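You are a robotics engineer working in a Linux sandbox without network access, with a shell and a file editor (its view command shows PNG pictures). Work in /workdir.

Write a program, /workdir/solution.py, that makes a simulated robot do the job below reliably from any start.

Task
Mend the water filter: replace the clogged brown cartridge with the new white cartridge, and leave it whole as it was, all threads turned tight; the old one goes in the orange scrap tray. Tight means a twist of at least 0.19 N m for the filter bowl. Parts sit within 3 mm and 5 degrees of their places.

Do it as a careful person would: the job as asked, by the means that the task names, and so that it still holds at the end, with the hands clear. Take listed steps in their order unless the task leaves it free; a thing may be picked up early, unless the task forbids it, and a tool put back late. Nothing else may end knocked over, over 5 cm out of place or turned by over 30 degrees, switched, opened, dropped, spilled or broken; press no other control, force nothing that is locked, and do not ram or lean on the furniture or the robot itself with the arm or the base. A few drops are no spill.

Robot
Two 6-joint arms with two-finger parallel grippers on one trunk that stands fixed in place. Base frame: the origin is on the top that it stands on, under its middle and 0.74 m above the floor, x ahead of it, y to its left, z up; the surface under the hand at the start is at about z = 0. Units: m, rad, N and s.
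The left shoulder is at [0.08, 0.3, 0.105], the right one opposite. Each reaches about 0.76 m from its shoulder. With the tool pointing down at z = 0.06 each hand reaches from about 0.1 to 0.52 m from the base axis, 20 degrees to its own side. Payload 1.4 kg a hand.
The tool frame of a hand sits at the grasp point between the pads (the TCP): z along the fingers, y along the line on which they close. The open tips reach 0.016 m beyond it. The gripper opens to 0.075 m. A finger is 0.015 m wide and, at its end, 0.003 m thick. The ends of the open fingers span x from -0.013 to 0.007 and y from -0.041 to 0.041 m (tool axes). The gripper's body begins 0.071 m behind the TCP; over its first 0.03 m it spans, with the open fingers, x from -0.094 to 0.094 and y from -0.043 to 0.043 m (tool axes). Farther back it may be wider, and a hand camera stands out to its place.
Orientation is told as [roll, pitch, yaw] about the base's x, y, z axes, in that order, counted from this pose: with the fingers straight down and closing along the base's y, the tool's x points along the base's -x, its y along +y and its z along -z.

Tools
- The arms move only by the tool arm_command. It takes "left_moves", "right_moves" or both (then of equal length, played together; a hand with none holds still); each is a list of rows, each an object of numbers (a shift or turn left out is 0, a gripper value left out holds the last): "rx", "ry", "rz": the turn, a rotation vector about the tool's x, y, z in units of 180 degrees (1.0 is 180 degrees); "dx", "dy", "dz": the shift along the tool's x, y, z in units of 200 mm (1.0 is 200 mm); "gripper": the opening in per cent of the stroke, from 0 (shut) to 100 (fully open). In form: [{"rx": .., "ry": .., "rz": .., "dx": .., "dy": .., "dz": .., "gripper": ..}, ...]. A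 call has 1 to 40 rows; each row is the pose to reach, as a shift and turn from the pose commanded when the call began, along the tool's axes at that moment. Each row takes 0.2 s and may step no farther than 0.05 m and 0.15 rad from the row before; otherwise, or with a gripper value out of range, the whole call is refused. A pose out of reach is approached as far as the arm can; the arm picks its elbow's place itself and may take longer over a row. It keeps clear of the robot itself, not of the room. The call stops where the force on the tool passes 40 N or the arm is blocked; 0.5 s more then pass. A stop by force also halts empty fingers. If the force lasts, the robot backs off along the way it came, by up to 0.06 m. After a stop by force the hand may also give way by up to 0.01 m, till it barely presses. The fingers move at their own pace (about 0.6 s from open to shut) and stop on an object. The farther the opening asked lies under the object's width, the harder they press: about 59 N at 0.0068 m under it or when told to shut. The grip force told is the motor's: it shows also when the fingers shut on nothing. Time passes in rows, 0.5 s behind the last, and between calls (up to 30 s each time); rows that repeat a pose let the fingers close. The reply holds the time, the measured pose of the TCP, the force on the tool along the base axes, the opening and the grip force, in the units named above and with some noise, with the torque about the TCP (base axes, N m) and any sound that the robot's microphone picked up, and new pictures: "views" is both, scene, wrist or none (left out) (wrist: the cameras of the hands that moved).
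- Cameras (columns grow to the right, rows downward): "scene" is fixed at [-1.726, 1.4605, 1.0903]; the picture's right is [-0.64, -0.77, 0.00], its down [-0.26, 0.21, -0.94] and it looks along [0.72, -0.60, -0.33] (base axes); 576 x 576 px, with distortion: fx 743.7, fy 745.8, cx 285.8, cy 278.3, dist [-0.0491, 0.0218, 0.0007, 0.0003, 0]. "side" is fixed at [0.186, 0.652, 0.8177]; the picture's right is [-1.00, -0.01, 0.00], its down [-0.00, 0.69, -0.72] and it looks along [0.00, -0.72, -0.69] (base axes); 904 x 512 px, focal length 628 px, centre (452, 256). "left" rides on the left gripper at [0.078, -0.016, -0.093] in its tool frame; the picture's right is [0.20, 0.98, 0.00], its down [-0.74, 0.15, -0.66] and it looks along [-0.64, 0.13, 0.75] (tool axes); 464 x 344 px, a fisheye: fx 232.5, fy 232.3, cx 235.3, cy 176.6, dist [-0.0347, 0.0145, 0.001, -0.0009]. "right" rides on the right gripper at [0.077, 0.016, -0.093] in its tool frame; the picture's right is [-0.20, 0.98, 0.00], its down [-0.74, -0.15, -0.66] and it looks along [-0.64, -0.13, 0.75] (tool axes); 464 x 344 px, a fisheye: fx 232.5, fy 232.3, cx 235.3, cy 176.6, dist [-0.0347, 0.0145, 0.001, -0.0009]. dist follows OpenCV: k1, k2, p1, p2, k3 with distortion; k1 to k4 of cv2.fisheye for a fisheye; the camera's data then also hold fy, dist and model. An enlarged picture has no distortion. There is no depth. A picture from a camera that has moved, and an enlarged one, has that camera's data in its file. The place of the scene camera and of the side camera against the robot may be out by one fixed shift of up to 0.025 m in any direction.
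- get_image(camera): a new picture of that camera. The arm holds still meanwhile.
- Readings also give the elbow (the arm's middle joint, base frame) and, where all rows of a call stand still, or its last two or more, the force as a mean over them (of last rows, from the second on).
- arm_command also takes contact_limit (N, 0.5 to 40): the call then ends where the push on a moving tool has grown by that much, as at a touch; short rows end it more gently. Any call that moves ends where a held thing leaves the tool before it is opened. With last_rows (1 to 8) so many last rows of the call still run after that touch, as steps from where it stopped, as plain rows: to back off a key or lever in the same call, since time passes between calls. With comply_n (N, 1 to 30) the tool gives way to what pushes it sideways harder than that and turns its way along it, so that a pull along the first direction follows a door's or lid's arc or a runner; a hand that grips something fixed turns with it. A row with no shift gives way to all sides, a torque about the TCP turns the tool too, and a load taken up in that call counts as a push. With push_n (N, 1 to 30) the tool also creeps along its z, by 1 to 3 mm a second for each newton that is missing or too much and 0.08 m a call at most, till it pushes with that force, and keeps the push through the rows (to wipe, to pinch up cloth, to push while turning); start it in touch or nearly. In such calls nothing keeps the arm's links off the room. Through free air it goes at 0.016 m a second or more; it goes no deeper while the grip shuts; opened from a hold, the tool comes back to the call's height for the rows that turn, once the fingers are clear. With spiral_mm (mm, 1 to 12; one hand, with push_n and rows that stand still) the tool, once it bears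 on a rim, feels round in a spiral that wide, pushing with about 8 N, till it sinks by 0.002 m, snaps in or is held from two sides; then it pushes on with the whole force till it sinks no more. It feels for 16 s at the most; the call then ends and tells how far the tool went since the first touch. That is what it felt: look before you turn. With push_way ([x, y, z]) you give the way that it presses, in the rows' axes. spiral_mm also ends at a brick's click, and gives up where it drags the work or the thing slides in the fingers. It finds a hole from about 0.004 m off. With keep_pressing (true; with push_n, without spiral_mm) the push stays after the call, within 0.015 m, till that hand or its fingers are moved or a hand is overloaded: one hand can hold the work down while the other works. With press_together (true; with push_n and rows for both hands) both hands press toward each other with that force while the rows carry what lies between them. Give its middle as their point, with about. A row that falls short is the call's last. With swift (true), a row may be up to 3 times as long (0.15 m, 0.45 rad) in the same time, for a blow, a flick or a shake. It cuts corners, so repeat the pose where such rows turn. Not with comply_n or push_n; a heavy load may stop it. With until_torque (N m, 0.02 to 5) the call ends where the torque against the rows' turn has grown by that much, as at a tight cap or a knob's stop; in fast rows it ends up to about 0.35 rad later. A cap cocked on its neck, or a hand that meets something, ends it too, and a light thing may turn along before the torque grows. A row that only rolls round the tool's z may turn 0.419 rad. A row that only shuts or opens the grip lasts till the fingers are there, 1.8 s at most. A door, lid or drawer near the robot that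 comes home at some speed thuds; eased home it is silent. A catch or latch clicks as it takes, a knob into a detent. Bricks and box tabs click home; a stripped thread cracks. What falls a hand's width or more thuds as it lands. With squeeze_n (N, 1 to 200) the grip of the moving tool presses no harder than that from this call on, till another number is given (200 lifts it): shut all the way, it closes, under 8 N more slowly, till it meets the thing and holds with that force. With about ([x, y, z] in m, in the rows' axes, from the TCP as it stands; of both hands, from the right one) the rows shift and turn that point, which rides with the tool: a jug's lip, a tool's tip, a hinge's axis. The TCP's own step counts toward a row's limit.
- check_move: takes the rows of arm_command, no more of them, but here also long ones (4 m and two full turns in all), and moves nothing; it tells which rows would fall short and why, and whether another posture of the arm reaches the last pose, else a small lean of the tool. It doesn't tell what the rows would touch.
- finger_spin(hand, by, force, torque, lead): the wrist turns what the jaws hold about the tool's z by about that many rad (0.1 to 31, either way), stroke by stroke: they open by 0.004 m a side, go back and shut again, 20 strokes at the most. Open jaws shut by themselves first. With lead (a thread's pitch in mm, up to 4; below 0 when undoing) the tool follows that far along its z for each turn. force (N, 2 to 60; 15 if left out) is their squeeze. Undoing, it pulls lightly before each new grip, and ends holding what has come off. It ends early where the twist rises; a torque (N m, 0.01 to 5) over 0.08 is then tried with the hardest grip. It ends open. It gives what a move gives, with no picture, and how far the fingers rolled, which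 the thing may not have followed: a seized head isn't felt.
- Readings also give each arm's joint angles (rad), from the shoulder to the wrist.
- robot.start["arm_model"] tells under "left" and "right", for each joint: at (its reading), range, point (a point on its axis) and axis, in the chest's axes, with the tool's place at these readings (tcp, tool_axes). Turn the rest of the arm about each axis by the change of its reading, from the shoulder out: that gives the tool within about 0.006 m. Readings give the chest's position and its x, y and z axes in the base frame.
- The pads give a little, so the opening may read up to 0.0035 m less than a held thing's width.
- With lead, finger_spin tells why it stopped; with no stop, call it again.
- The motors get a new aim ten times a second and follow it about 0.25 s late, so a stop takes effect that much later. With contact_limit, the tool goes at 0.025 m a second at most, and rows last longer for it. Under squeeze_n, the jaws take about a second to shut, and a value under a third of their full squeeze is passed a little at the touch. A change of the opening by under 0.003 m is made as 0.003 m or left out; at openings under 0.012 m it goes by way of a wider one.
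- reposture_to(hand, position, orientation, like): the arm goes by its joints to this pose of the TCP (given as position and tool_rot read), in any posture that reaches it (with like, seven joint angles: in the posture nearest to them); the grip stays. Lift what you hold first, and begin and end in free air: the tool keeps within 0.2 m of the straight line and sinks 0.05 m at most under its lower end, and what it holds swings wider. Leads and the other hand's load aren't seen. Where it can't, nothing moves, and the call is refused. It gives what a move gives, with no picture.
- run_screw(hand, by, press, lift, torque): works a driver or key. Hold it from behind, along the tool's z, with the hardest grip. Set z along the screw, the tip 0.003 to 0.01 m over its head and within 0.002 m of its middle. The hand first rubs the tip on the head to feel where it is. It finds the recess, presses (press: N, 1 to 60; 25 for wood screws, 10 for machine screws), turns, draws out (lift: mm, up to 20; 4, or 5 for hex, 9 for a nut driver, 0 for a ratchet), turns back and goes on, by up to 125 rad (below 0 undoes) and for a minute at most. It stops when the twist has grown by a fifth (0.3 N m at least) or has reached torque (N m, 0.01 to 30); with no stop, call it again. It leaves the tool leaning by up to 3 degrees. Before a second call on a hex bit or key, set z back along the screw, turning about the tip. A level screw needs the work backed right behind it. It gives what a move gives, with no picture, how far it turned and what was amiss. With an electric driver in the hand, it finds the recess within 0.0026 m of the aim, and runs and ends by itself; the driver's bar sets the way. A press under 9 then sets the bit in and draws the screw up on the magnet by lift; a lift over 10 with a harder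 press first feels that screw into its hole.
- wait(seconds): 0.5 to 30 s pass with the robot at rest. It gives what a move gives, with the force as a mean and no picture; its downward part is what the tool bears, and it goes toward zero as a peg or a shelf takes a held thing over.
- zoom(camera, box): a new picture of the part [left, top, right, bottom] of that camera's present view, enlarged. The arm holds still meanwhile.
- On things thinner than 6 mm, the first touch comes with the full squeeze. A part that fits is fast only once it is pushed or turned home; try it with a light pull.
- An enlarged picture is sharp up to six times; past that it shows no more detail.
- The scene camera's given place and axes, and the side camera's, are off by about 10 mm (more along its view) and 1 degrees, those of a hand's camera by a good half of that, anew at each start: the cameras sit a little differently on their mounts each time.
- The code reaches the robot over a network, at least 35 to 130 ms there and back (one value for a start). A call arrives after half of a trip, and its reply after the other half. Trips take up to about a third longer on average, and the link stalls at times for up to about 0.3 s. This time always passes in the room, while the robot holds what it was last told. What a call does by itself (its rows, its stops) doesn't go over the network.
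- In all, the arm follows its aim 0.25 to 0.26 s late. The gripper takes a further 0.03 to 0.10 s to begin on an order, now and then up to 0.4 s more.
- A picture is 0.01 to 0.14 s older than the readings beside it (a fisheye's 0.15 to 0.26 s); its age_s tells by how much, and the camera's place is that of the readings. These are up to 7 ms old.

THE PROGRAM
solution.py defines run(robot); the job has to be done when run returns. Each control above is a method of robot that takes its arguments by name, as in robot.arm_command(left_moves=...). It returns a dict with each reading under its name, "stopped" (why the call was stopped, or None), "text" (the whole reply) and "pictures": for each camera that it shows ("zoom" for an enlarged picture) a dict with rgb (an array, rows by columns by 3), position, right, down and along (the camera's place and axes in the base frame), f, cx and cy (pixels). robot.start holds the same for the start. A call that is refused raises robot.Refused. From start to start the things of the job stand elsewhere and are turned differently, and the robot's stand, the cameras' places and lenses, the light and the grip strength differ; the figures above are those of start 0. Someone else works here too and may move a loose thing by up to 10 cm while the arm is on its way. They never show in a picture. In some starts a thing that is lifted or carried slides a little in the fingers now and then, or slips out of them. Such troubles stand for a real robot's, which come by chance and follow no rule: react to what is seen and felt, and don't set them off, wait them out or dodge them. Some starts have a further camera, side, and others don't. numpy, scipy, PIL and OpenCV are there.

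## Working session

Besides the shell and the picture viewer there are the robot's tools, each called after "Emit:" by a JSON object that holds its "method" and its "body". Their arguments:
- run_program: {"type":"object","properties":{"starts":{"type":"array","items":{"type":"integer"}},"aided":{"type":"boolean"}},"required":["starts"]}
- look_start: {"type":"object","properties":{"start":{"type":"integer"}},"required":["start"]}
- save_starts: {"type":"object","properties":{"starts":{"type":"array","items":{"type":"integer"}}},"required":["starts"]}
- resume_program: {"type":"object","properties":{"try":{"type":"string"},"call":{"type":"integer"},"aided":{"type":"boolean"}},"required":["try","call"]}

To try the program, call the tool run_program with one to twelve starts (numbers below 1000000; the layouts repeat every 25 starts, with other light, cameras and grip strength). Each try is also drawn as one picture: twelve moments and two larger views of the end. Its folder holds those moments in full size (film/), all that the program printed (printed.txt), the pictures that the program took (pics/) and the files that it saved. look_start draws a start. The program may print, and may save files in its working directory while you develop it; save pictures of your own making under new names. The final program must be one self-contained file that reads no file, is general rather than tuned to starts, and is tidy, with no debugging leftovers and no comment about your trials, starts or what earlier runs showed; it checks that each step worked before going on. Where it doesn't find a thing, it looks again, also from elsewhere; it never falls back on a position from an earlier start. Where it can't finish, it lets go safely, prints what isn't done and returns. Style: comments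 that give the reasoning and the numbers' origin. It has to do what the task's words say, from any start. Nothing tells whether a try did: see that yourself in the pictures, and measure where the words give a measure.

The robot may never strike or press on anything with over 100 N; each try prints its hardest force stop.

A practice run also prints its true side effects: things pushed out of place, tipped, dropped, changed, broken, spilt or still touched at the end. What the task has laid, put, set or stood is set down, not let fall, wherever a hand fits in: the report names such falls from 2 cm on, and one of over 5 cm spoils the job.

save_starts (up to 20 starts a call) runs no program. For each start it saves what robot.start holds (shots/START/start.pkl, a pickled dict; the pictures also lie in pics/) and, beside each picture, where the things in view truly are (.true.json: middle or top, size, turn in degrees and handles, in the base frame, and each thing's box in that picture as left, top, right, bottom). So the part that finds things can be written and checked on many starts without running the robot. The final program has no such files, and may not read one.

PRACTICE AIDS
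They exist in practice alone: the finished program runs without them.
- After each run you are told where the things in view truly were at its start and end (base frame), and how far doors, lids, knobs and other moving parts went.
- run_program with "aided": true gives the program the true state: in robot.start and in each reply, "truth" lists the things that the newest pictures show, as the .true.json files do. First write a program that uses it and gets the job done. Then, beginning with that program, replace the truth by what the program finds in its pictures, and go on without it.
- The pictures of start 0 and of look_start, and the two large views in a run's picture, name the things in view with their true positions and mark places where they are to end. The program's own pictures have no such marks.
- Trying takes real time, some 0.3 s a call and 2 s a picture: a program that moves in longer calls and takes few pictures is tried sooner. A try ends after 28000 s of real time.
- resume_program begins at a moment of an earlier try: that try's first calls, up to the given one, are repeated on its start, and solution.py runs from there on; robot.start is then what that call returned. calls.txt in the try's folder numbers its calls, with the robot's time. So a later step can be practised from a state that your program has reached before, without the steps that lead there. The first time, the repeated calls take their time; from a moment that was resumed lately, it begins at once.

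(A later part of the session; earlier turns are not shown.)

```bash
cd /workdir && cat src/p7.py
```

```text
# ----------------------------------------------------------------- the job

class Moved(Trouble):
    """A thing isn't where the plan had it, so the plan is made anew."""


SQUEEZE = 30  # N, for carrying and for the knob
TIGHT = 0.3  # N m beyond the arm's friction; 0.19 is asked, and the bowl came with about 0.35

# Where each hand looks from: (turn of the arm toward the middle, roll of the hand, reach).
FIRST_LOOKS = [(0, 100), (55, 100), (55, -100), (0, -100), (-55, -100), (-55, 100)]
FURTHER_LOOKS = [(-28, 70, 0.32), (28, 70, 0.32), (80, 40), (80, -100), (28, -70, 0.32), (-28, -70, 0.32), (-85, 0)]


class Job:
    """Keeps track of where every part is, and picks each step from that. So a failed step can be taken up again."""

    def __init__(self, robot):
        self.robot, self.room = robot, fixtures()
        self.arms = [Arm(robot, side, self.room) for side in ("left", "right")]
        self.arms[0].other, self.arms[1].other = self.arms[::-1]
        self.filter, self.tray, self.leaflet = Pile(CLOGGED), Tray(), Leaflet()
        self.piles = [self.filter, Pile([WHITE])]  # all that stands; a held pile is with its arm
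        self.filter.loose, self.screwed = 0.0, True
        self.places = None  # where the table is bare

    # ------------------------------------------------------------ seeing

    def place(self, thing, pose):
        thing.pose = pose
        self.room[thing] = thing.body()

    def pile_of(self, part):
        return next((pile for pile in self.piles if part in pile.parts), None)

    def look(self, arm, at=None):
        picture = self.robot.get_image(camera=arm.side)["pictures"][arm.side]
        if arm.camera is arm.given_camera:
            measure_mount(arm, picture)
        view = View(arm, picture)
        arm.pose = view.tool
        view.screens = [(pile.shape(), pile.pose) for pile in self.piles if at and pile is not at and pile.pose]
        return view

    def survey(self):
        """Lifts both hands over everything, measures the cameras' mounts and finds the things."""
        for arm in self.arms:
            measure_mount(arm, self.robot.start["pictures"][arm.side])
        if play({arm: rise(arm) for arm in self.arms}):
            raise Trouble("a hand was stopped as it rose")
        feet = np.array([arm.foot[:2] for arm in self.arms])
        self.room["unseen"] = lambda X: np.maximum(X[..., 2] - 0.27, 0.2 - norm(X[..., None, :2] - feet, axis=-1).min(-1))
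        views, missing = [], [self.leaflet, self.tray, *self.piles]
        for looks in (FIRST_LOOKS, FURTHER_LOOKS):
            for arm in self.arms:
                views += self.tour(arm, looks)
                learn_table(arm, [view for view in views if view.arm is arm])
            for thing in missing:
                thing.pose = place_in(views, thing)
            missing = [thing for thing in missing if not thing.pose]
            if not missing:
                break
        if missing or any(arm.camera is arm.given_camera for arm in self.arms):
            raise Trouble(f"the {missing[0].name} wasn't found" if missing else "a camera doesn't show its fingers")
        del self.room["unseen"]
        self.places = bare_table(views)
        for thing in (self.leaflet, self.tray, *self.piles):
            self.place(thing, thing.pose)

    def tour(self, arm, looks):
        for look in looks:
            try:
                arm.travel(arm.look_pose(*look))
            except Blocked:
                continue
            yield self.look(arm)
        self.rest(arm)

    def seek(self, thing):
        """Looks for a thing from high up, with whichever hands are free to roll."""
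        for looks, arm in itertools.product((FIRST_LOOKS, FURTHER_LOOKS), self.arms):
            if not arm.held:
                self.rest(arm.other)
                pose = place_in(list(self.tour(arm, looks)), thing, 0.25)
                if pose:
                    return self.place(thing, pose)
        raise Trouble(f"the {thing.name} is nowhere to be seen")

    def find(self, arm, thing):
        """The first close look at a thing: its pose as this arm's readings have it here."""
        view = self.look(arm, thing)
        if arm.held:
            self.measure_load(view)
        sight = view.fit(thing.shape(), thing.pose, likely([0.012, 0.012, 0.007], [0.05, 0.05, 0.03]), thing.pivot)
        if sight.match < thing.least_match:
            found = search(view, thing, 0.16)
            if not found:
                self.seek(thing)
                raise Moved(f"the {thing.name} wasn't in sight")
            sight = found[0][1]
        planned = thing.pose[0]
        self.place(thing, levelled(view, sight.pose))
        if norm(thing.pose[0] - planned) > 0.025:
            raise Moved(f"the {thing.name} stands {norm(thing.pose[0] - planned):.3f} m from where it was seen")
        return sight.pose

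    def follow(self, view, thing, seen):
        """A thing's pose after a short move, in which the readings drift by a few mm."""
        for scale in (1, 3):
            sight = view.fit(thing.shape(), seen, scale * likely(0.003, 0.012), thing.pivot)
            if sight.match > thing.least_match - 0.07:
                return sight.pose
        raise Moved(f"the {thing.name} was lost from sight")

    def measure_load(self, view):
        """Updates how the load sits in the hand, as it may slide. The pads keep it in the middle and square."""
        held, pinch = view.arm.held, inverse(view.arm.held.pose)[0] + PINCH @ view.arm.held.pose[1]
        sights = [view.fit(held.shape(), compose(view.tool, held.pose),
                           likely([slide, 0.0007, slide], [0.015, swivel, 0.015], view.tool[1]), pinch)
                  for slide, swivel in ((0.0015, 0.02), (0.006, 0.12))]
        sight = sights[sights[1].match > sights[0].match + 0.06]
        if sight.match < 0.35:
            raise Trouble(f"the {held.name} can't be made out in the hand")
        held.pose = compose(inverse(view.tool), sight.pose)
        view.screens.append((held.screen(), sight.pose))

    # ---------------------------------------------------------- deciding

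    def next_parts(self):
        """What to take next, or None when all is in place."""
        old, new, mesh = self.pile_of(BROWN), self.pile_of(WHITE), self.pile_of(LOWER_MESH)
        first = next((part for part in (BOWL, RESIN) if old and part in old.parts), None)
        if not first and mesh is not new and not any(self.can_press(arm, new.pose[0], new) > ENOUGH for arm in self.pressers()):
            first = WHITE  # to where the mesh can be pressed on
        first = first or (BROWN if old else LOWER_MESH if mesh is not new else self.wanted())
        return first and self.pile_of(first).parts[self.pile_of(first).parts.index(first):]

    def wanted(self):
        return next((part for part in MENDED if part not in self.filter.parts), None)

    def pressers(self):
        """The arms that may hold the mesh: while the brown cartridge hangs on it, the other has to reach the tray."""
        if BROWN not in (self.pile_of(LOWER_MESH) or self.filter).parts:
            return self.arms
        return [arm for arm in self.arms if self.prospect(arm, [BROWN, LOWER_MESH], Hold(0, STRAIGHT)) > ENOUGH]

    def can_press(self, arm, place, target):
        return access(arm, target, place + WHITE.height * UP, [LOWER_MESH], holds([LOWER_MESH])[0])[0]

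    def destination(self, parts):
        """Where parts belong just now; None means anywhere on the table."""
        if BROWN in parts:
            return self.tray if len(parts) == 1 else HANDS if len(parts) == 2 else None
        if parts == [LOWER_MESH]:
            return self.pile_of(WHITE)
        return self.filter if parts[0] is self.wanted() and parts != [WHITE] and BROWN not in self.filter.parts else None

    def prospect(self, arm, parts, hold):
        """The clearance with which an arm with this hold can bring parts to where they belong."""
        target = self.destination(parts)
        if hold.tilt != STRAIGHT and (target is HANDS or parts == [LOWER_MESH]):
            return -1.0
        if target is HANDS:
            return self.prospect(arm.other, [BROWN], FROM_BELOW)
        return access(arm, target, seat_on(target, parts), parts, hold)[0] if target else AMPLE

    def free_place(self, arm, parts, hold):
        """A place on the table for parts, out of the way, from which they can go on. Returns it with a yaw."""
        places = self.places[norm(self.places - arm.foot, axis=1) < 0.6]
        space = np.min([body(places + 0.005 * UP) for key, body in self.room.items() if key != "table"], 0)
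        # The hands come at each thing from their arms' side.
        lanes = np.min([rod(hand.foot, thing.pose[0], 0)(places) for hand in self.arms for thing in (self.tray, *self.piles)], 0)
        merit = np.minimum(space, 0.12) + np.minimum(lanes, 0.15) - 0.1 * norm(places - [0.25, 0, 0], axis=1)
        onward = [(hand, way) for hand in self.arms for way in holds(parts) if self.prospect(hand, parts, way) > ENOUGH]
        choices = []
        for k in np.argsort(-merit):
            clear, yaw = access(arm, "place", places[k], parts, hold) if space[k] > 0.06 else (-1, 0)
            if clear > ENOUGH and parts == [WHITE]:
                clear = min(clear, max(self.can_press(hand, places[k], "place") for hand in self.pressers() or self.arms))
            elif clear > ENOUGH and onward and self.destination(parts):
                clear = min(clear, max(access(hand, "place", places[k], parts, way)[0] for hand, way in onward))
            choices.append((clear, places[k], yaw))
            if clear > AMPLE - 0.005:
                break
        clear, place, yaw = max(choices, key=lambda choice: choice[0])
        if clear < ENOUGH:
            raise Trouble(f"there is no free place for the {parts[0].name}")
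        return place, yaw

    def step(self):
        """Does the next thing. Returns True once the filter is whole and tight."""
        loaded = sorted((arm for arm in self.arms if arm.held), key=lambda arm: BROWN not in arm.held.parts)
        if loaded:
            return self.deliver(loaded[0])
        parts = self.next_parts()
        if not parts:
            self.tighten()
            return True
        return self.unscrew() if self.screwed else self.fetch(parts)

    def fetch(self, parts):
        """Takes parts with an arm that can also deliver them, or else with one that can bring them nearer."""
        pile, choices = self.pile_of(parts[0]), []
        for arm in self.arms:
            for rank, hold in enumerate(holds(parts)):
                clear, yaw = access(arm, pile, pile.pose[0] + pile.level(parts[0]) * UP, parts, hold)
                if clear > 0:
                    both = min(clear, self.prospect(arm, parts, hold))
                    choices.append(((both > ENOUGH, (both if both > ENOUGH else clear) - 0.002 * rank), arm, hold, yaw))
        if not choices:
            raise Trouble(f"neither hand gets at the {parts[0].name}")
        self.take(pile, parts, *max(choices, key=lambda choice: choice[0])[1:])

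    def deliver(self, arm):
        parts, hold = arm.held.parts, arm.hold
        target = self.destination(parts)
        if not target or self.prospect(arm, parts, hold) < ENOUGH / 2:
            return self.set_aside(arm)
        if target is HANDS:
            return self.pull_apart(arm)
        yaw = access(arm, target, seat_on(target, parts), parts, hold)[1]
        return self.scrap(arm, yaw) if target is self.tray else self.stack(arm, target, yaw)
```

```bash
cd /workdir && cat src/p8.py
```

```text
    # ---------------------------------------------------------- handling

    def rest(self, arm):
        if len(arm.line(arm.rest, 0.005)) > 1:
            arm.travel(arm.rest)

    def steer(self, arm, thing, seen, goal, tolerance):
        """Moves the hand until a picture shows it at goal(seen). Returns the thing's pose as last seen."""
        def miss():
            point, (p, R) = arm.held.pose[0] if arm.held else PINCH, goal(seen)
            off = (p - arm.pose[0] + (R - arm.pose[1]) @ point) @ seen[1]
            return np.hypot(norm(off * [1, 1, 0.3 if arm.held else 1]), 0.02 * norm(rotvec(R @ arm.pose[1].T)))

        for _ in range(5):
            if miss() < tolerance:
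                break
            arm.glide(goal(seen))
            seen = self.sight(arm, thing, seen)
        if miss() > tolerance + 0.0015:
            raise Trouble(f"the {arm.side} hand stays {miss():.4f} m off its place at the {thing.name}")
        return seen

    def sight(self, arm, thing, seen):
        view = self.look(arm, thing)
        if arm.held:
            self.measure_load(view)
        return self.follow(view, thing, seen)

    def close_in(self, arm, pile, seen, slot, back):
        """From that far back, brings the open fingers round a pile until it is at slot in tool axes."""
        R = arm.aim[1]
        for left in [back] + [stage for stage in (0.05, 0.02, 0) if stage < back - 0.02]:
            seen = self.steer(arm, pile, seen, lambda at: backed(mated(slot, at, R), left), 0.0015 + 0.05 * left)
            arm.way_out = backed(arm.aim, back - left)
        return seen

    def approach(self, arm, pile, level, hold, yaw, back):
        """Sets the open hand for a hold on the parts from that level up. Returns the pile's pose as seen."""
        self.rest(arm.other)
        arm.grip(FULL_OPENING)
        arm.travel(backed(shifted(grasp(hold, yaw), pile.pose[0] + level * UP), back))
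        return self.close_in(arm, pile, self.find(arm, pile), raised(inverse(grasp(hold, 0)), -level), back)

    def clasp(self, arm, width, squeeze):
        """The pads give by up to 0.0035, and the knob is 0.003 wider across its corners."""
        arm.grip(0, squeeze)
        if not -0.005 < arm.gap - width < 0.004:
            raise Trouble(f"the {arm.side} fingers shut to {arm.gap:.4f} m where {width:.4f} m was due")

    def withdraw(self, arm, opening=FULL_OPENING):
        """Takes the strain off the wrist, so that it doesn't spring, then opens and draws back."""
        arm.play([arm.pose])
        arm.grip(opening)
        arm.held = None
        arm.glide(arm.way_out)
        arm.way_out = None

    def take(self, pile, parts, arm, hold, yaw):
        level, back = pile.level(parts[0]), stand_off(parts, hold)
        seen = self.approach(arm, pile, level, hold, yaw, back)
        self.clasp(arm, 2 * Pile(parts).reach, SQUEEZE)
        seen = self.sight(arm, pile, seen)
        start, whole = arm.pose, compose(inverse(arm.pose), seen)
        arm.nudge(shifted(start, 0.03 * seen[1][:, 2]), 0.004)
        first = self.parting(self.look(arm, pile), pile, seen, whole) if arm.pose[0][2] > start[0][2] + 0.022 else None
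        if not first:
            arm.play(arm.line(start, 0.004))
            self.screwed = pile is self.filter and parts[0] is BOWL
            raise Trouble(f"the {parts[0].name} didn't come up")
        k, lifted = pile.parts.index(first), pile.level(first)
        arm.held, arm.way_out = Pile(pile.parts[k:], raised(whole, lifted)), None
        arm.hold, arm.stance = Hold(hold.height + level - lifted, hold.tilt), yawed(-yaw) @ seen[1]
        del pile.parts[k:]
        if pile.parts:
            self.place(pile, pile.pose)
        else:
            self.piles.remove(pile)
            del self.room[pile]
        rest_of_way = lift_of(arm.held.parts, pile) - 0.03
        if rest_of_way > 0.03:  # the bowl has 0.003 to spare round the stack
            for height in np.linspace(0.03, 0.03 + rest_of_way, 5)[:-1]:
                seen = self.centre(arm, pile, seen, lifted + height, start[1], 0.002)
            rest_of_way /= 4
        arm.glide(shifted(arm.pose, rest_of_way * seen[1][:, 2]))

    def parting(self, view, pile, seen, whole):
        """The lowest part that came up with the hand, if any: the parting whose two outlines fit the picture best."""
        def evidence(parts, pose, above=None):
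            if not parts:
                return 0.0
            others, view.screens = view.screens, view.screens + ([(above[0].screen(), above[1])] if above else [])
            sight = view.fit(Pile(parts).shape(), pose, likely(0.002, 0.015), Pile(parts).pivot)
            view.screens = others
            return (sight.match - 0.3) * sight.length

        scores = {None: evidence(pile.parts, seen)}
        for k, part in enumerate(pile.parts):
            if part is BOWL or part is not BASE and BOWL not in pile.parts:
                upper, pose = pile.parts[k:], compose(view.tool, raised(whole, pile.level(part)))
                scores[part] = evidence(upper, pose) + evidence(pile.parts[:k], seen, (Pile(upper), pose))
        return max(scores, key=scores.get)

    def centre(self, arm, pile, seen, height, R, tolerance):
        """Brings the load's underside onto a pile's axis at that height."""
        return self.steer(arm, pile, seen, lambda at: mated(arm.held.pose, raised(at, height), R), tolerance)

    def hover(self, arm, foot, place, yaw):
        """Carries the load until its foot (in tool axes) is at place."""
        self.rest(arm.other)
        arm.travel(mated(foot, (place, yawed(yaw) @ arm.stance), leaning(yaw, arm.hold.tilt)))

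    def lower(self, arm, depth):
        """Goes down until the reading no longer follows, which is when the load stands. Returns how far that was."""
        heights = [arm.pose[0][2]]
        while heights[0] - heights[-1] < depth:
            stopped = arm.play([shifted(arm.aim, -0.0025 * UP)])
            heights.append(arm.pose[0][2])
            if stopped:
                raise Trouble(f"the {arm.side} hand was stopped on its way down: {stopped}")
            if len(heights) > 3 and heights[-3] - heights[-1] < 0.002:
                break
        return heights[0] - heights[-1]

    def set_aside(self, arm):
        pile = arm.held
        place, yaw = self.free_place(arm, pile.parts, arm.hold)
        self.hover(arm, pile.pose, place + 0.045 * UP, yaw)
        self.measure_load(self.look(arm))
        above = mated(pile.pose, (place + 0.045 * UP, yawed(yaw) @ arm.stance), arm.aim[1])
        arm.glide(shifted(above, -0.01 * UP))
        # The table should be met 0.035 further down; the readings are up to 0.015 out.
        if not 0.017 < self.lower(arm, 0.055) < 0.055:
            self.places = self.places[norm(self.places - place, axis=1) > 0.07]
            arm.glide(above)
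            raise Trouble(f"the place meant for the {pile.name} isn't bare table")
        seen, arm.way_out = compose(arm.pose, pile.pose), backed(arm.pose, stand_off(pile.parts, arm.hold))
        self.piles.append(pile)
        self.place(pile, (seen[0] * [1, 1, 0], LEVEL))
        self.withdraw(arm)
        self.find(arm, pile)

    def scrap(self, arm, yaw):
        upright = arm.held.pose[1][2, 2] < 0
        def foot():
            return arm.held.pose if upright else compose(arm.held.pose, UPSIDE_DOWN)

        self.hover(arm, foot(), self.tray.pose[0] + 0.055 * UP, yaw)
        seen = self.find(arm, self.tray)
        for height in (0.055, self.tray.floor + 0.015):
            arm.glide(mated(foot(), raised(seen, height), arm.aim[1]))
        if not 0.005 < self.lower(arm, 0.03) < 0.03:
            arm.glide(shifted(arm.pose, 0.05 * UP))
            raise Trouble("the tray's floor isn't where it was seen")
        arm.way_out = backed(arm.pose, 0.06)
        self.withdraw(arm, 0.066)  # the tray is only 0.096 wide

    def stack(self, arm, target, yaw):
        """Puts the load on a pile: centres it over the spigot by sight, lowers it and sees that it is home."""
        parts = arm.held.parts
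        level, lift = Pile(target.parts + parts).level(parts[0]), lift_of(parts, target)
        self.hover(arm, arm.held.pose, target.pose[0] + (level + lift) * UP, yaw)
        R, seen = arm.aim[1], self.find(arm, target)
        arm.way_out = arm.aim
        for height in np.linspace(lift, 0.012, int(lift / 0.027) + 1):
            seen = self.centre(arm, target, seen, level + height, R, 0.003 if height == lift else 0.001)
        for _ in range(4):
            arm.nudge(mated(arm.held.pose, raised(seen, level - 0.0015), R), 0.002)
            if parts == [LOWER_MESH]:  # whether it took shows when it is lifted next
                self.press(arm, -seen[1][:, 2])
                break
            seen = self.sight(arm, target, seen)
            offset = compose(inverse(raised(seen, level)), compose(arm.pose, arm.held.pose))[0]
            if offset[2] < SPIGOT / 2 and norm(offset[:2]) < 0.003:
                break
            arm.glide(shifted(arm.pose, (0.012 - offset[2]) * seen[1][:, 2]))
            seen = self.centre(arm, target, self.sight(arm, target, seen), level + 0.012, R, 0.0006)
        else:
            raise Trouble(f"the {parts[0].name} doesn't go home on the {target.name}")
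        target.parts += parts
        self.place(target, target.pose)
        arm.way_out = backed(arm.pose, stand_off(parts, arm.hold))
        self.withdraw(arm)
        self.find(arm, target)

    def press(self, arm, way):
        """A push fit takes up to 25 N. The reading may be 5 N out, and a step adds up to 5 N."""
        arm.grip(0, 200)
        for _ in range(25):
            if arm.play([shifted(arm.aim, 0.0015 * way)]) or -arm.force @ way > 30:
                arm.play([arm.pose])
                return
        raise Trouble("the mesh meets nothing to press on")

    def pull_apart(self, arm):
        """The other hand takes the brown cartridge from below, and the two pull it off the mesh."""
        other, (middle, yaw) = arm.other, meeting(arm)
        self.rest(other)
        arm.travel(mated(arm.held.pose, (middle + 0.015 * heading(yaw), -leaning(yaw, 90 * DEG)), leaning(yaw, 90 * DEG + STRAIGHT)))
        self.measure_load(self.look(arm))
        pair = Pile(arm.held.parts, compose(arm.pose, arm.held.pose))
        slot = compose(inverse(grasp(FROM_BELOW, 0)), UPSIDE_DOWN)
        other.grip(FULL_OPENING)
        other.travel(backed(mated(slot, pair.pose, leaning(yaw + np.pi, 90 * DEG + STRAIGHT)), 0.075))
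        other.way_out = other.aim
        view = self.look(other)
        # Two arms' errors add up here.
        sights = [view.fit(pair.shape(), shifted(pair.pose, by), likely(0.012, 0.06), pair.pivot)
                  for by in np.vstack([np.zeros(3), 0.015 * LEVEL, -0.015 * LEVEL])]
        sight = max(sights, key=lambda sight: sight.match)
        if sight.match < pair.least_match:
            raise Trouble("the brown cartridge can't be made out from the other hand")
        seen = self.close_in(other, pair, sight.pose, slot, 0.075)
        self.clasp(other, 2 * BROWN.radius, 200)
        arm.grip(0, 200)
        slot = compose(inverse(other.pose), self.sight(other, pair, seen))
        ways = {arm: arm.pose[1] @ arm.held.pose[1][:, 2], other: -other.pose[1] @ slot[1][:, 2]}
        starts = {hand: hand.pose for hand in ways}
        play({hand: [shifted(hand.aim, way * pull) for pull in np.linspace(0.002, 0.03, 15)] for hand, way in ways.items()})
        parted = sum((hand.pose[0] - starts[hand][0]) @ way for hand, way in ways.items())
        if parted < 0.04 or min(arm.gap, other.gap) < 0.045:
            raise Trouble("the brown cartridge didn't come off the mesh")
        other.held, other.hold, other.stance, other.way_out = Pile([BROWN], slot), FROM_BELOW, LEVEL, None
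        arm.held = Pile([LOWER_MESH], raised(arm.held.pose, BROWN.height))
        arm.hold = Hold(arm.hold.height - BROWN.height, STRAIGHT)
        for hand in ways:
            hand.grip(0, SQUEEZE)
        play({hand: hand.line(shifted(hand.aim, 0.03 * way)) for hand, way in ways.items()})
        for hand in ways:
            self.measure_load(self.look(hand))

    # --------------------------------------------------------- the thread

    def strokes(self, way):
        """Works the knob like a ratchet, counter-clockwise (way 1) or clockwise (-1).

        Each time that the knob is freshly gripped, yields the arm, the filter as seen and the angle to turn by.
        """
        arm, hold, yaw, angle = ratchet(self.arms, self.filter)
        seen = self.approach(arm, self.filter, self.filter.level(BOWL), hold, yaw + angle * (way < 0), 0.06)
        R = arm.aim[1]
        while True:
            self.clasp(arm, KNOB, SQUEEZE)
            start, loose = arm.aim, self.filter.loose
            yield arm, seen, way * angle
            arm.play([arm.pose])
            arm.grip(KNOB + 0.02)
            start = shifted(start, (self.filter.loose - loose) * seen[1][:, 2])
            arm.play(arc(start, seen, rotvec(arm.aim[1] @ start[1].T) @ seen[1][:, 2], 0.12)[::-1])
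            arm.way_out = backed(start, 0.06)
            slot = raised(inverse(grasp(hold, 0)), -self.filter.level(BOWL))
            seen = self.steer(arm, self.filter, self.sight(arm, self.filter, seen), lambda at: mated(slot, at, R), 0.003)

    def turn(self, arm, seen, angle, step, **options):
        """One stroke, along the thread. Returns whether it was stopped, and how far it went."""
        R = arm.pose[1]
        stopped = arm.play(arc(arm.aim, seen, angle, step, PITCH)[1:], **options)
        turned = rotvec(arm.pose[1] @ R.T) @ seen[1][:, 2]
        self.filter.loose = np.clip(self.filter.loose + PITCH * turned / (2 * np.pi), 0, THREAD)
        arm.way_out = backed(arm.pose, 0.06)
        return stopped, abs(turned)

    def lifts(self, arm, seen):
        """A light pull: a bowl in its thread rises by 0.001, a free one by nearly all of it."""
        aim, start = arm.aim, arm.pose[0]
        arm.play(arm.line(shifted(aim, 0.007 * seen[1][:, 2]), 0.004))
        rise = (arm.pose[0] - start) @ seen[1][:, 2]
        arm.play(arm.line(aim, 0.004))
        return rise > 0.004

    def unscrew(self):
        total, free = 0.0, 0
        for arm, seen, angle in self.strokes(1):
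            total += self.turn(arm, seen, angle, 0.12)[1]
            free = free + 1 if self.filter.loose > 0.85 * THREAD and self.lifts(arm, seen) else 0
            if free == 2:
                break
            if total > 12 * np.pi:
                raise Trouble("the bowl doesn't come off its thread")
        self.screwed = False
        self.withdraw(arm)

    def tighten(self):
        total = 0.0
        for arm, seen, angle in self.strokes(-1):
            arm.play([shifted(arm.aim, -0.002 * seen[1][:, 2])])
            stopped, turned = self.turn(arm, seen, angle, 0.06, until_torque=TIGHT)
            total += turned
            if stopped and turned < 20 * DEG:
                break
            if total > 12 * np.pi:
                raise Trouble("the bowl doesn't come tight")
        self.withdraw(arm)

    # ----------------------------------------------------------- mishaps

    def recover(self):
        """After a failed step: takes the hands out of their work, and notes what they have lost."""
        for arm in sorted(self.arms, key=lambda arm: bool(arm.held)):
            if arm.held and arm.gap < 2 * arm.held.reach - 0.012:
                lost, arm.held = arm.held, None
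                self.piles.append(lost)
                self.place(lost, (compose(arm.pose, lost.pose)[0] * [1, 1, 0], LEVEL))
            if arm.way_out and not arm.held:
                self.withdraw(arm)
            elif arm.way_out:
                arm.glide(arm.way_out)
                arm.way_out = None


def run(robot):
    job, failures = Job(robot), 0
    job.survey()
    for _ in range(40):
        try:
            if job.step():
                break
        except Trouble as trouble:
            print(f"Trying again, since {trouble}.")
            failures += 1
            if failures > MAX_FAILURES:
                break
            job.recover()
    for arm in job.arms:
        job.rest(arm)
```

```bash
cd /workdir && cat src/p1.py src/p2.py
```

```text
"""Mend the water filter: swap the clogged brown cartridge for the white one.

From the bottom up the filter is: a base bolted to the table, the brown
cartridge, a mesh, the resin cartridge, a mesh, the carbon cartridge, the green
strainer, and over them all the screwed-on bowl. Each part has a spigot on top
and a socket below. A cartridge sits loose on its spigot; the meshes and the
strainer are push fits, so each comes up with the cartridge under it.

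The arms' readings are a centimetre out, and the spigots allow about 2 mm. So
the readings only steer short moves: before every grasp and every fit the hand's
own camera measures the parts against the fingers and against each other.

Units are m, rad and N. A pose is a pair (position, rotation matrix).
"""
import itertools
from collections import namedtuple

import cv2
import numpy as np
from scipy.sparse.csgraph import dijkstra
from scipy.spatial import ConvexHull
from scipy.spatial.distance import cdist
from scipy.spatial.transform import Rotation


class Trouble(Exception):
    """A step did not work out."""


class Blocked(Trouble):
    """An arm finds no clear way to where it should go."""


# ---------------------------------------------------------------- geometry

UP = np.array([0.0, 0.0, 1.0])
LEVEL = np.eye(3)
DOWN = np.diag([-1.0, 1.0, -1.0])  # the tool's axes with the fingers straight down
DEG = np.pi / 180
norm = np.linalg.norm


def rot(vector):
    vector = np.asarray(vector, float)
    return Rotation.from_rotvec(vector.reshape(-1, 3)).as_matrix().reshape(vector.shape + (3,))


def rotvec(R):
    return Rotation.from_matrix(R).as_rotvec()


def yawed(angle):
    return rot(np.multiply.outer(angle, UP))


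def heading(angle):
    return np.stack([np.cos(angle), np.sin(angle), 0 * angle], -1)


def bearing(vector):
    return np.arctan2(vector[..., 1], vector[..., 0])


def leaning(yaw, tilt):
    """The tool with its fingers tilted from straight down toward the heading yaw."""
    return yawed(yaw) @ rot(np.multiply.outer(tilt, [0, -1, 0])) @ DOWN


def swing(a, b):
    """The shortest rotation vector that turns the unit vector a into b."""
    axis = np.cross(a, b)
    return axis * np.arctan2(norm(axis), a @ b) / (norm(axis) + 1e-12)


def compose(a, b):
    """Pose b, given in the axes of pose a (or of many poses a), in the outer axes."""
    return a[0] + a[1] @ b[0], a[1] @ b[1]


def inverse(a):
    return -a[1].T @ a[0], a[1].T


def shifted(pose, by):
    return pose[0] + by, pose[1]


def backed(pose, distance):
    """The tool drawn back along its fingers."""
    return pose[0] - distance * pose[1][..., 2], pose[1]


def raised(pose, height):
    """A thing moved along its own axis."""
    return backed(pose, -height)


def mated(slot, seat, R):
    """The tool's pose, near the orientation R, that puts slot (in tool axes) on seat, axis to axis."""
    R = rot(swing(R @ slot[1][:, 2], seat[1][:, 2])) @ R
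    return seat[0] - R @ slot[0], R


def arc(pose, axis, angle, step, lead=0.0):
    """Poses that swing about the z of the pose axis, and rise along it by lead for each turn."""
    angles = np.linspace(0, angle, int(abs(angle) / step) + 2)
    turns = rot(np.outer(angles, axis[1][:, 2]))
    places = axis[0] + turns @ (pose[0] - axis[0]) + np.outer(lead * angles / (2 * np.pi), axis[1][:, 2])
    return list(zip(places, turns @ pose[1]))


def circle(radius, z, n=12):
    return radius * heading(np.arange(n) * 2 * np.pi / n) + z * UP


def between(a, b, n):
    """n poses in even steps from a to b, without a itself."""
    turn = rotvec(b[1] @ a[1].T)
    return [(a[0] + (b[0] - a[0]) * k / n, rot(turn * k / n) @ a[1]) for k in range(1, n + 1)]


# -------------------------------------------------------------- kinematics
# Lengths and joint ranges are those of robot.start["arm_model"].

UPPER_ARM, FOREARM, ELBOW_KINK = 0.264, 0.2522, 0.2403
SHOULDER_OUT, SHOULDER_UP, WRIST_LINK = 0.02, 0.105, 0.074
WRIST = np.array([-0.044, 0.0, -0.167])  # where the last two axes cross, in tool axes
JOINT_LOW = np.array([-2.58, -1.53, 0.04, -1.53, -1.53, -2.05])
JOINT_HIGH = np.array([2.58, 2.05, 3.05, 1.53, 1.53, 2.05])


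def solve_arm(foot, p, R):
    """Joint angles for tool poses, how far they are inside their ranges, and the arm's corners."""
    wrist = p + R @ WRIST
    azimuth = bearing(wrist - foot)
    out, across = heading(azimuth), heading(azimuth + np.pi / 2)
    x, z = R[..., 0], R[..., 2]
    pitch = np.arctan2((z * out).sum(-1), z[..., 2]) % (2 * np.pi)
    side = np.arcsin(np.clip((z * across).sum(-1), -1, 1))
    link = np.sin(pitch)[..., None] * out + np.cos(pitch)[..., None] * UP
    back = np.cross(across, link)
    roll = np.arctan2((np.cross(back, x) * z).sum(-1), (back * x).sum(-1))
    shoulder, knuckle = foot + SHOULDER_OUT * out + SHOULDER_UP * UP, wrist - WRIST_LINK * link
    span = knuckle - shoulder
    length = norm(span, axis=-1)
    bend = np.arccos(np.clip((length**2 - UPPER_ARM**2 - FOREARM**2) / (2 * UPPER_ARM * FOREARM), -1, 1))
    lift = np.arctan2((span * out).sum(-1), span[..., 2]) - np.arctan2(
        FOREARM * np.sin(bend), UPPER_ARM + FOREARM * np.cos(bend))
    q = np.stack([azimuth, lift, bend + ELBOW_KINK, pitch - lift - bend - ELBOW_KINK, side, roll], -1)
    # A stretched elbow or a wrist over the foot's axis needs wide swings for small steps.
    room = np.minimum.reduce([np.minimum(q - JOINT_LOW, JOINT_HIGH - q).min(-1), 5 * (0.515 - length),
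                              10 * (((wrist - foot) * out).sum(-1) - 0.05)])
    elbow = shoulder + UPPER_ARM * (np.sin(lift)[..., None] * out + np.cos(lift)[..., None] * UP)
    return q, room, (shoulder, elbow, knuckle, wrist, back)


def tool_at(foot, q):
    """The tool's poses at these joint angles."""
    azimuth, lift, bend, wrist_pitch, side, roll = np.moveaxis(q, -1, 0)[..., None]
    out, across = heading(azimuth[..., 0]), heading(azimuth[..., 0] + np.pi / 2)
    upper, fore, link = (np.sin(angle) * out + np.cos(angle) * UP
                         for angle in (lift, lift + bend - ELBOW_KINK, lift + bend + wrist_pitch))
    wrist = foot + SHOULDER_OUT * out + SHOULDER_UP * UP + UPPER_ARM * upper + FOREARM * fore + WRIST_LINK * link
    z, back = np.cos(side) * link + np.sin(side) * across, np.cross(across, link)
    x = np.cos(roll) * back + np.sin(roll) * np.cross(z, back)
    R = np.stack([x, np.cross(z, x), z], -1)
    return wrist - R @ WRIST, R


# --------------------------------------------------------------- obstacles
# An obstacle is a function that gives each point's distance from it.

def post(centre, radius, top):
    def distance(X):
        out, over = norm(X[..., :2] - centre[:2], axis=-1) - radius, X[..., 2] - top
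        return np.hypot(np.maximum(out, 0), np.maximum(over, 0)) + np.minimum(np.maximum(out, over), 0)
    return distance


def convex(pose, faces):
    """A body bounded by faces (normal, offset) in its own axes."""
    normals = np.array([n for n, _ in faces], float)
    offsets = np.array([d for _, d in faces])
    return lambda X: ((X - pose[0]) @ pose[1] @ normals.T - offsets).max(-1)


def block(pose, half_x, half_y, top):
    def distance(X):
        local = (X - pose[0]) @ pose[1]
        beyond = np.concatenate([abs(local[..., :2]), local[..., 2:]], -1) - [half_x, half_y, top]
        return norm(np.maximum(beyond, 0), axis=-1) + np.minimum(beyond.max(-1), 0)
    return distance


def rod(a, b, radius):
    def distance(X):
        along = ((X - a) * (b - a)).sum(-1) / ((b - a)**2).sum(-1)
        return norm(X - a - np.clip(along, 0, 1)[..., None] * (b - a), axis=-1) - radius
    return distance


def balls(centres, radii):
    return lambda X: (cdist(X.reshape(-1, 3), centres) - radii).min(-1).reshape(X.shape[:-1])


def fixtures():
    """The table and the robot's own mast, which leans back from a round foot at the origin."""
    return {"table": lambda X: X[..., 2],
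            "mast foot": post(np.zeros(3), 0.048, 0.085),
            "mast": rod(np.array([0, 0, 0.06]), np.array([-0.085, 0, 0.6]), 0.025)}


# The hand as balls (x, y, z, radius) in tool axes, sized from pictures of it and from
# the robot's description. A finger's y counts from its inner face.
FINGER_BALLS = np.array([[1, 2, 10, 7], [-6, 4, -8, 12], [-22, 6, -24, 12], [0, 10, -32, 14],
                         [-42, 12, -46, 17], [-2, 15, -55, 18], [-70, 12, -66, 15]]) / 1000
PALM_BALLS = np.array([[x, y, -89, 18] for x in (-78, -44, -10) for y in (-32, 0, 32)]
                      + [[-44, 0, -125, 36], [30, 0, -100, 12], [55, 0, -100, 12]]) / 1000
CAMERA_BALL = np.array([0.083, 0.016, -0.099, 0.019])  # on the right hand; mirrored on the left


# -------------------------------------------------------------------- arms

FULL_OPENING = 0.075
DRAG = np.array([0.13, 0.16, 0.13, 0.5, 0.45, 0.5]) * DEG  # two thirds of the lag that friction gives each joint
LEVER = np.array([0.3, 0.3, 0.3, 0.24, 0.17, 0.12])  # about how far the hand moves per radian of each joint


def camera_pose(picture):
    axes = np.transpose([picture[name] for name in ("right", "down", "along")])
    return np.array(picture["position"], float), Rotation.from_matrix(axes).as_matrix()


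class Arm:
    """One arm: its readings, its shape, and moves that check their own outcome."""

    def __init__(self, robot, side, room):
        self.robot, self.side, self.room = robot, side, room
        self.mirror = np.array([1, 1 if side == "right" else -1, 1])
        self.foot = np.array(robot.start["arm_model"][side]["point"][0]) * [1, 1, 0]
        self.other = None
        self.held = None  # the pile in the fingers, with its pose in tool axes
        self.hold = self.stance = None  # how it was taken, and how it seemed to lean as it stood
        self.way_out = None  # where to draw back to while the hand is at work on something
        self.rest = self.look_pose(-55, 0)
        self.table_tint = None
        self.note(robot.start)
        # The camera's pose in tool axes, as the robot gives it and as measured.
        self.given_camera = self.camera = compose(inverse(self.pose), camera_pose(robot.start["pictures"][side]))
        self.aim = self.pose  # the commanded pose; the soft joints rest a few mm off it

    def note(self, reply):
        def read(name):
            return np.array(reply[f"{self.side}_{name}"], float)
        self.pose = read("position"), Rotation.from_euler("xyz", read("tool_rot")).as_matrix() @ DOWN
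        self.force, self.torque, self.gap = read("ft_force"), read("torque"), float(read("finger_gap"))

    def azimuth(self, point):
        return bearing(point - self.foot)

    def body(self, p, R, opening=None):
        """Balls that cover the arm at these poses: 13 for the links, then palm, fingers and load.

        With an opening, the hand is taken to be empty and that far open.
        """
        _, room, (shoulder, elbow, knuckle, wrist, back) = solve_arm(self.foot, p, R)
        links = [shoulder + (elbow - shoulder) * t for t in np.linspace(0, 1, 6)]
        links += [elbow + (knuckle - elbow) * t for t in np.linspace(0.2, 1, 5)] + [wrist, wrist - 0.06 * back]
        radii = [0.05] + [0.035] * 4 + [0.045] + [0.03] * 4 + [0.04, 0.036, 0.036]
        finger = FINGER_BALLS + [0, (opening or self.gap) / 2, 0, 0]
        hand = np.vstack([PALM_BALLS, CAMERA_BALL * [*self.mirror, 1], finger, finger * [1, -1, 1, 1]]
                         + ([self.held.balls()] if self.held and not opening else []))
        centres = p[..., None, :] + hand[:, :3] @ np.swapaxes(R, -1, -2)
        return np.concatenate([np.stack(links, -2), centres], -2), np.r_[radii, hand[:, 3]], room

    def clearance(self, p, R, target=None, opening=None):
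        """Least distance from anything at each pose; the end of a joint's range counts as near.

        With a target, the poses are those of some later work on it: the hand may meet
        it, the fingers may come near the table, and the other arm will be at rest.
        """
        centres, radii, room = self.body(p, R, opening)
        hand, fingers = 13, 14 + len(PALM_BALLS)
        other = self.other.body(*self.other.rest, FULL_OPENING) if target else self.other.body(*self.other.pose)
        obstacles = {**self.room, "arm": balls(*other[:2]), "its foot": post(self.other.foot, 0.05, 0.1)}
        least = 0.5 * (room - 0.03)
        for key, distance in obstacles.items():
            part = slice(1, hand if key is target else fingers if target and key == "table" else None)
            least = np.minimum(least, (distance(centres[..., part, :]) - radii[part]).min(-1))
        for own in (post(self.foot, 0.05, 0.14), rod(centres[..., :1, :], centres[..., 5:6, :], 0.036)):
            least = np.minimum(least, (own(centres[..., hand:, :]) - radii[hand:]).min(-1))
        return least

    def look_pose(self, inward, roll, reach=0.26):
        """A pose high over everything: the leaflet is 0.265 m tall, and z = 0.33 needs this much tilt."""
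        azimuth, roll = np.array([inward, roll]) * self.mirror[1] * DEG
        return self.foot + reach * heading(azimuth) + 0.33 * UP, leaning(azimuth, 52 * DEG) @ yawed(roll)

    def rows(self, poses, gripper=None):
        rows, last = [], np.zeros(3)
        for pose in poses:
            shift, turn = compose(inverse(self.aim), pose)
            turn = rotvec(turn)
            # Past half a turn the vector has to go on growing, or the wrist would go back the other way.
            last = min(turn, turn * (1 - 2 * np.pi / (norm(turn) + 1e-9)), key=lambda v: norm(v - last) + 1e-6 * norm(v))
            row = dict(zip(("dx", "dy", "dz", "rx", "ry", "rz"), np.r_[shift / 0.2, last / np.pi].tolist()))
            rows.append(row if gripper is None else dict(row, gripper=gripper))
        return rows

    def play(self, poses, gripper=None, **options):
        return play({self: poses}, gripper, **options)

    def reaches(self, poses):
        """Asks the robot, since a row that it can't reach falls short without a word."""
        picks = np.unique(np.linspace(0, len(poses) - 1, min(len(poses), 40)).astype(int))
        reply = self.robot.check_move(**{self.side + "_moves": self.rows([poses[k] for k in picks])})
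        return "every row is in reach" in reply["text"]

    def line(self, pose, step=0.02, start=None):
        start = start or self.aim
        size = max(norm(pose[0] - start[0]), 0.2 * norm(rotvec(pose[1] @ start[1].T)))
        return between(start, pose, max(1, int(np.ceil(size / step))))

    def joints(self, pose):
        return solve_arm(self.foot, *pose)[0]

    def nudge(self, pose, step=0.01):
        """A short move in free air that allows for friction, so that the reading ends on pose.

        Any lag beyond friction's comes from a load or from a stop. Counting the aim anew leaves it in place.
        """
        now, goal = self.joints(self.pose), self.joints(pose)
        lag = np.clip(self.joints(self.aim) - now, -1.5 * DRAG, 1.5 * DRAG)
        self.aim = tool_at(self.foot, now + lag)
        lead = np.clip(lag + 3 * (goal - now), np.minimum(lag, -DRAG), np.maximum(lag, DRAG))
        aim = tool_at(self.foot, goal + lead)
        return self.play(self.line(aim, step) + [aim])

    def glide(self, pose, step=0.01):
        """Like nudge, where a stop means that something is in the way."""
        stopped = self.nudge(pose, step)
        if stopped:
            raise Trouble(f"the {self.side} hand was stopped: {stopped}")

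    def grip(self, opening, squeeze=200):
        self.play([self.aim], float(np.clip(opening / FULL_OPENING, 0, 1) * 100), squeeze_n=squeeze)

    def route(self, goal, upright, seed):
        """Poses from here to goal, along a roadmap of straight moves of the joints that favours open space.

        With upright the load leans by no more than 20 degrees on the way.
        """
        rng, count = np.random.default_rng(seed), 500 * (seed + 1)
        ends = np.array([self.joints(self.aim), self.joints(goal)])
        plumb = self.aim[1].T @ UP
        azimuth = rng.uniform(ends[:, 0].min() - 0.5, ends[:, 0].max() + 0.5, count)
        p = self.foot + rng.uniform(0.14, 0.38, (count, 1)) * heading(azimuth) + rng.uniform(0.1, 0.38, (count, 1)) * UP
        yaw = azimuth + rng.normal(0, 0.8, count)
        if upright:
            R = yawed(yaw - bearing(self.aim[1][:, 1]) + np.pi / 2) @ self.aim[1]
        else:
            R = leaning(yaw, rng.uniform(0, 90 * DEG, count)) @ yawed(rng.normal(0, 0.6, count))
        spread = solve_arm(self.foot, p, R)[0][self.clearance(p, R) > 0.025][:60 * (seed + 1)]
        near = np.repeat(ends, 80, 0) + rng.normal(size=(160, 6)) * rng.uniform(0.05, 0.3, (160, 1))

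        def clearance(q):
            p, R = tool_at(self.foot, q)
            return np.where(upright & (R[:, 2] @ plumb < np.cos(20 * DEG)), -1, self.clearance(p, R))

        def toll(clear):
            return 1 + (np.maximum(0.05 - clear, 0) / 0.012)**2

        near = near[np.argsort(-clearance(near).reshape(2, 80))[:, :12] + [[0], [80]]].reshape(-1, 6)
        nodes = np.vstack([ends, near, spread])
        least = min(0.012, clearance(ends).min() - 0.002)
        length = norm((nodes[:, None] - nodes) * LEVER, axis=-1) + 1e-6
        cost, checked = length + 0.03, set()  # what a move costs at least, until it has been checked
        while True:
            total, previous = dijkstra(np.where(np.isfinite(cost), cost, 0), indices=1, return_predecessors=True)
            if not np.isfinite(total[0]):
                return None
            chain = [0]
            while chain[-1] != 1:
                chain.append(previous[chain[-1]])
            unchecked = [move for move in zip(chain, chain[1:]) if move not in checked]
            if not unchecked:
                break
            for i, j in unchecked:
                clear = clearance(np.linspace(nodes[i], nodes[j], int(length[i, j] / 0.015) + 2))
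                cost[i, j] = cost[j, i] = (0.03 + length[i, j] * toll(clear).mean()) if clear.min() > least else np.inf
                checked |= {(i, j), (j, i)}
        q = np.vstack([np.linspace(nodes[i], nodes[j], int(length[i, j] / 0.004) + 2)[1:] for i, j in zip(chain, chain[1:])])
        poses = [self.aim]
        for pose in zip(*tool_at(self.foot, q)):
            if len(self.line(pose, 0.022, poses[-1])) > 1:
                poses.append(pose)
        return poses[1:] + self.line(goal, 0.022, poses[-1])

    def travel(self, goal):
        upright = bool(self.held) and CARBON in self.held.parts  # it stands loose on the mesh below it
        for seed in range(3):
            poses = self.route(goal, upright, seed)
            if poses and self.reaches(poses):
                stopped = self.play(poses + [goal])
                if stopped:
                    raise Trouble(f"the {self.side} arm was stopped on its way: {stopped}")
                return
        raise Blocked(f"the {self.side} arm finds no clear way")


def play(moves, gripper=None, **options):
    """Plays lists of poses on one or both arms. Returns why the robot stopped early, or None."""
    count = max(len(poses) for poses in moves.values())
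    for first in range(0, count, 40):
        picks = range(first, min(first + 40, count))
        parts = {arm: [poses[min(k, len(poses) - 1)] for k in picks] for arm, poses in moves.items()}
        robot = next(iter(moves)).robot
        reply = robot.arm_command(**{arm.side + "_moves": arm.rows(poses, gripper) for arm, poses in parts.items()},
                                  **options)
        for arm, poses in parts.items():
            arm.note(reply)
            arm.other.note(reply)
            arm.aim = arm.pose if reply["stopped"] else poses[-1]
        if reply["stopped"]:
            return reply["stopped"]
    return None


def rise(arm):
    """Poses from the start up to looking height, before anything is known of the table.

    The hand tilts late, unless its reach asks for it sooner, and its camera keeps over one
    spot. So it sweeps little space that it didn't fill at the start.
    """
    p, R = arm.aim
    azimuth, camera = arm.azimuth(p), CAMERA_BALL[:3] * [1, 0, 1]
    poses, spot = [arm.aim], p + R @ camera
    for z in np.linspace(p[2], 0.33, 16)[1:]:
        tilts = np.linspace(np.interp(z, [0.17, 0.33], [0, 50]), 60, 40) * DEG
        turned = rot(-np.outer(tilts, heading(azimuth + np.pi / 2))) @ R
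        places = (spot - turned @ camera) * [1, 1, 0] + z * UP
        k = np.argmax(solve_arm(arm.foot, places, turned)[1] > 0.06)
        poses += arm.line((places[k], turned[k]), 0.025, poses[-1])
    return poses[1:]
```

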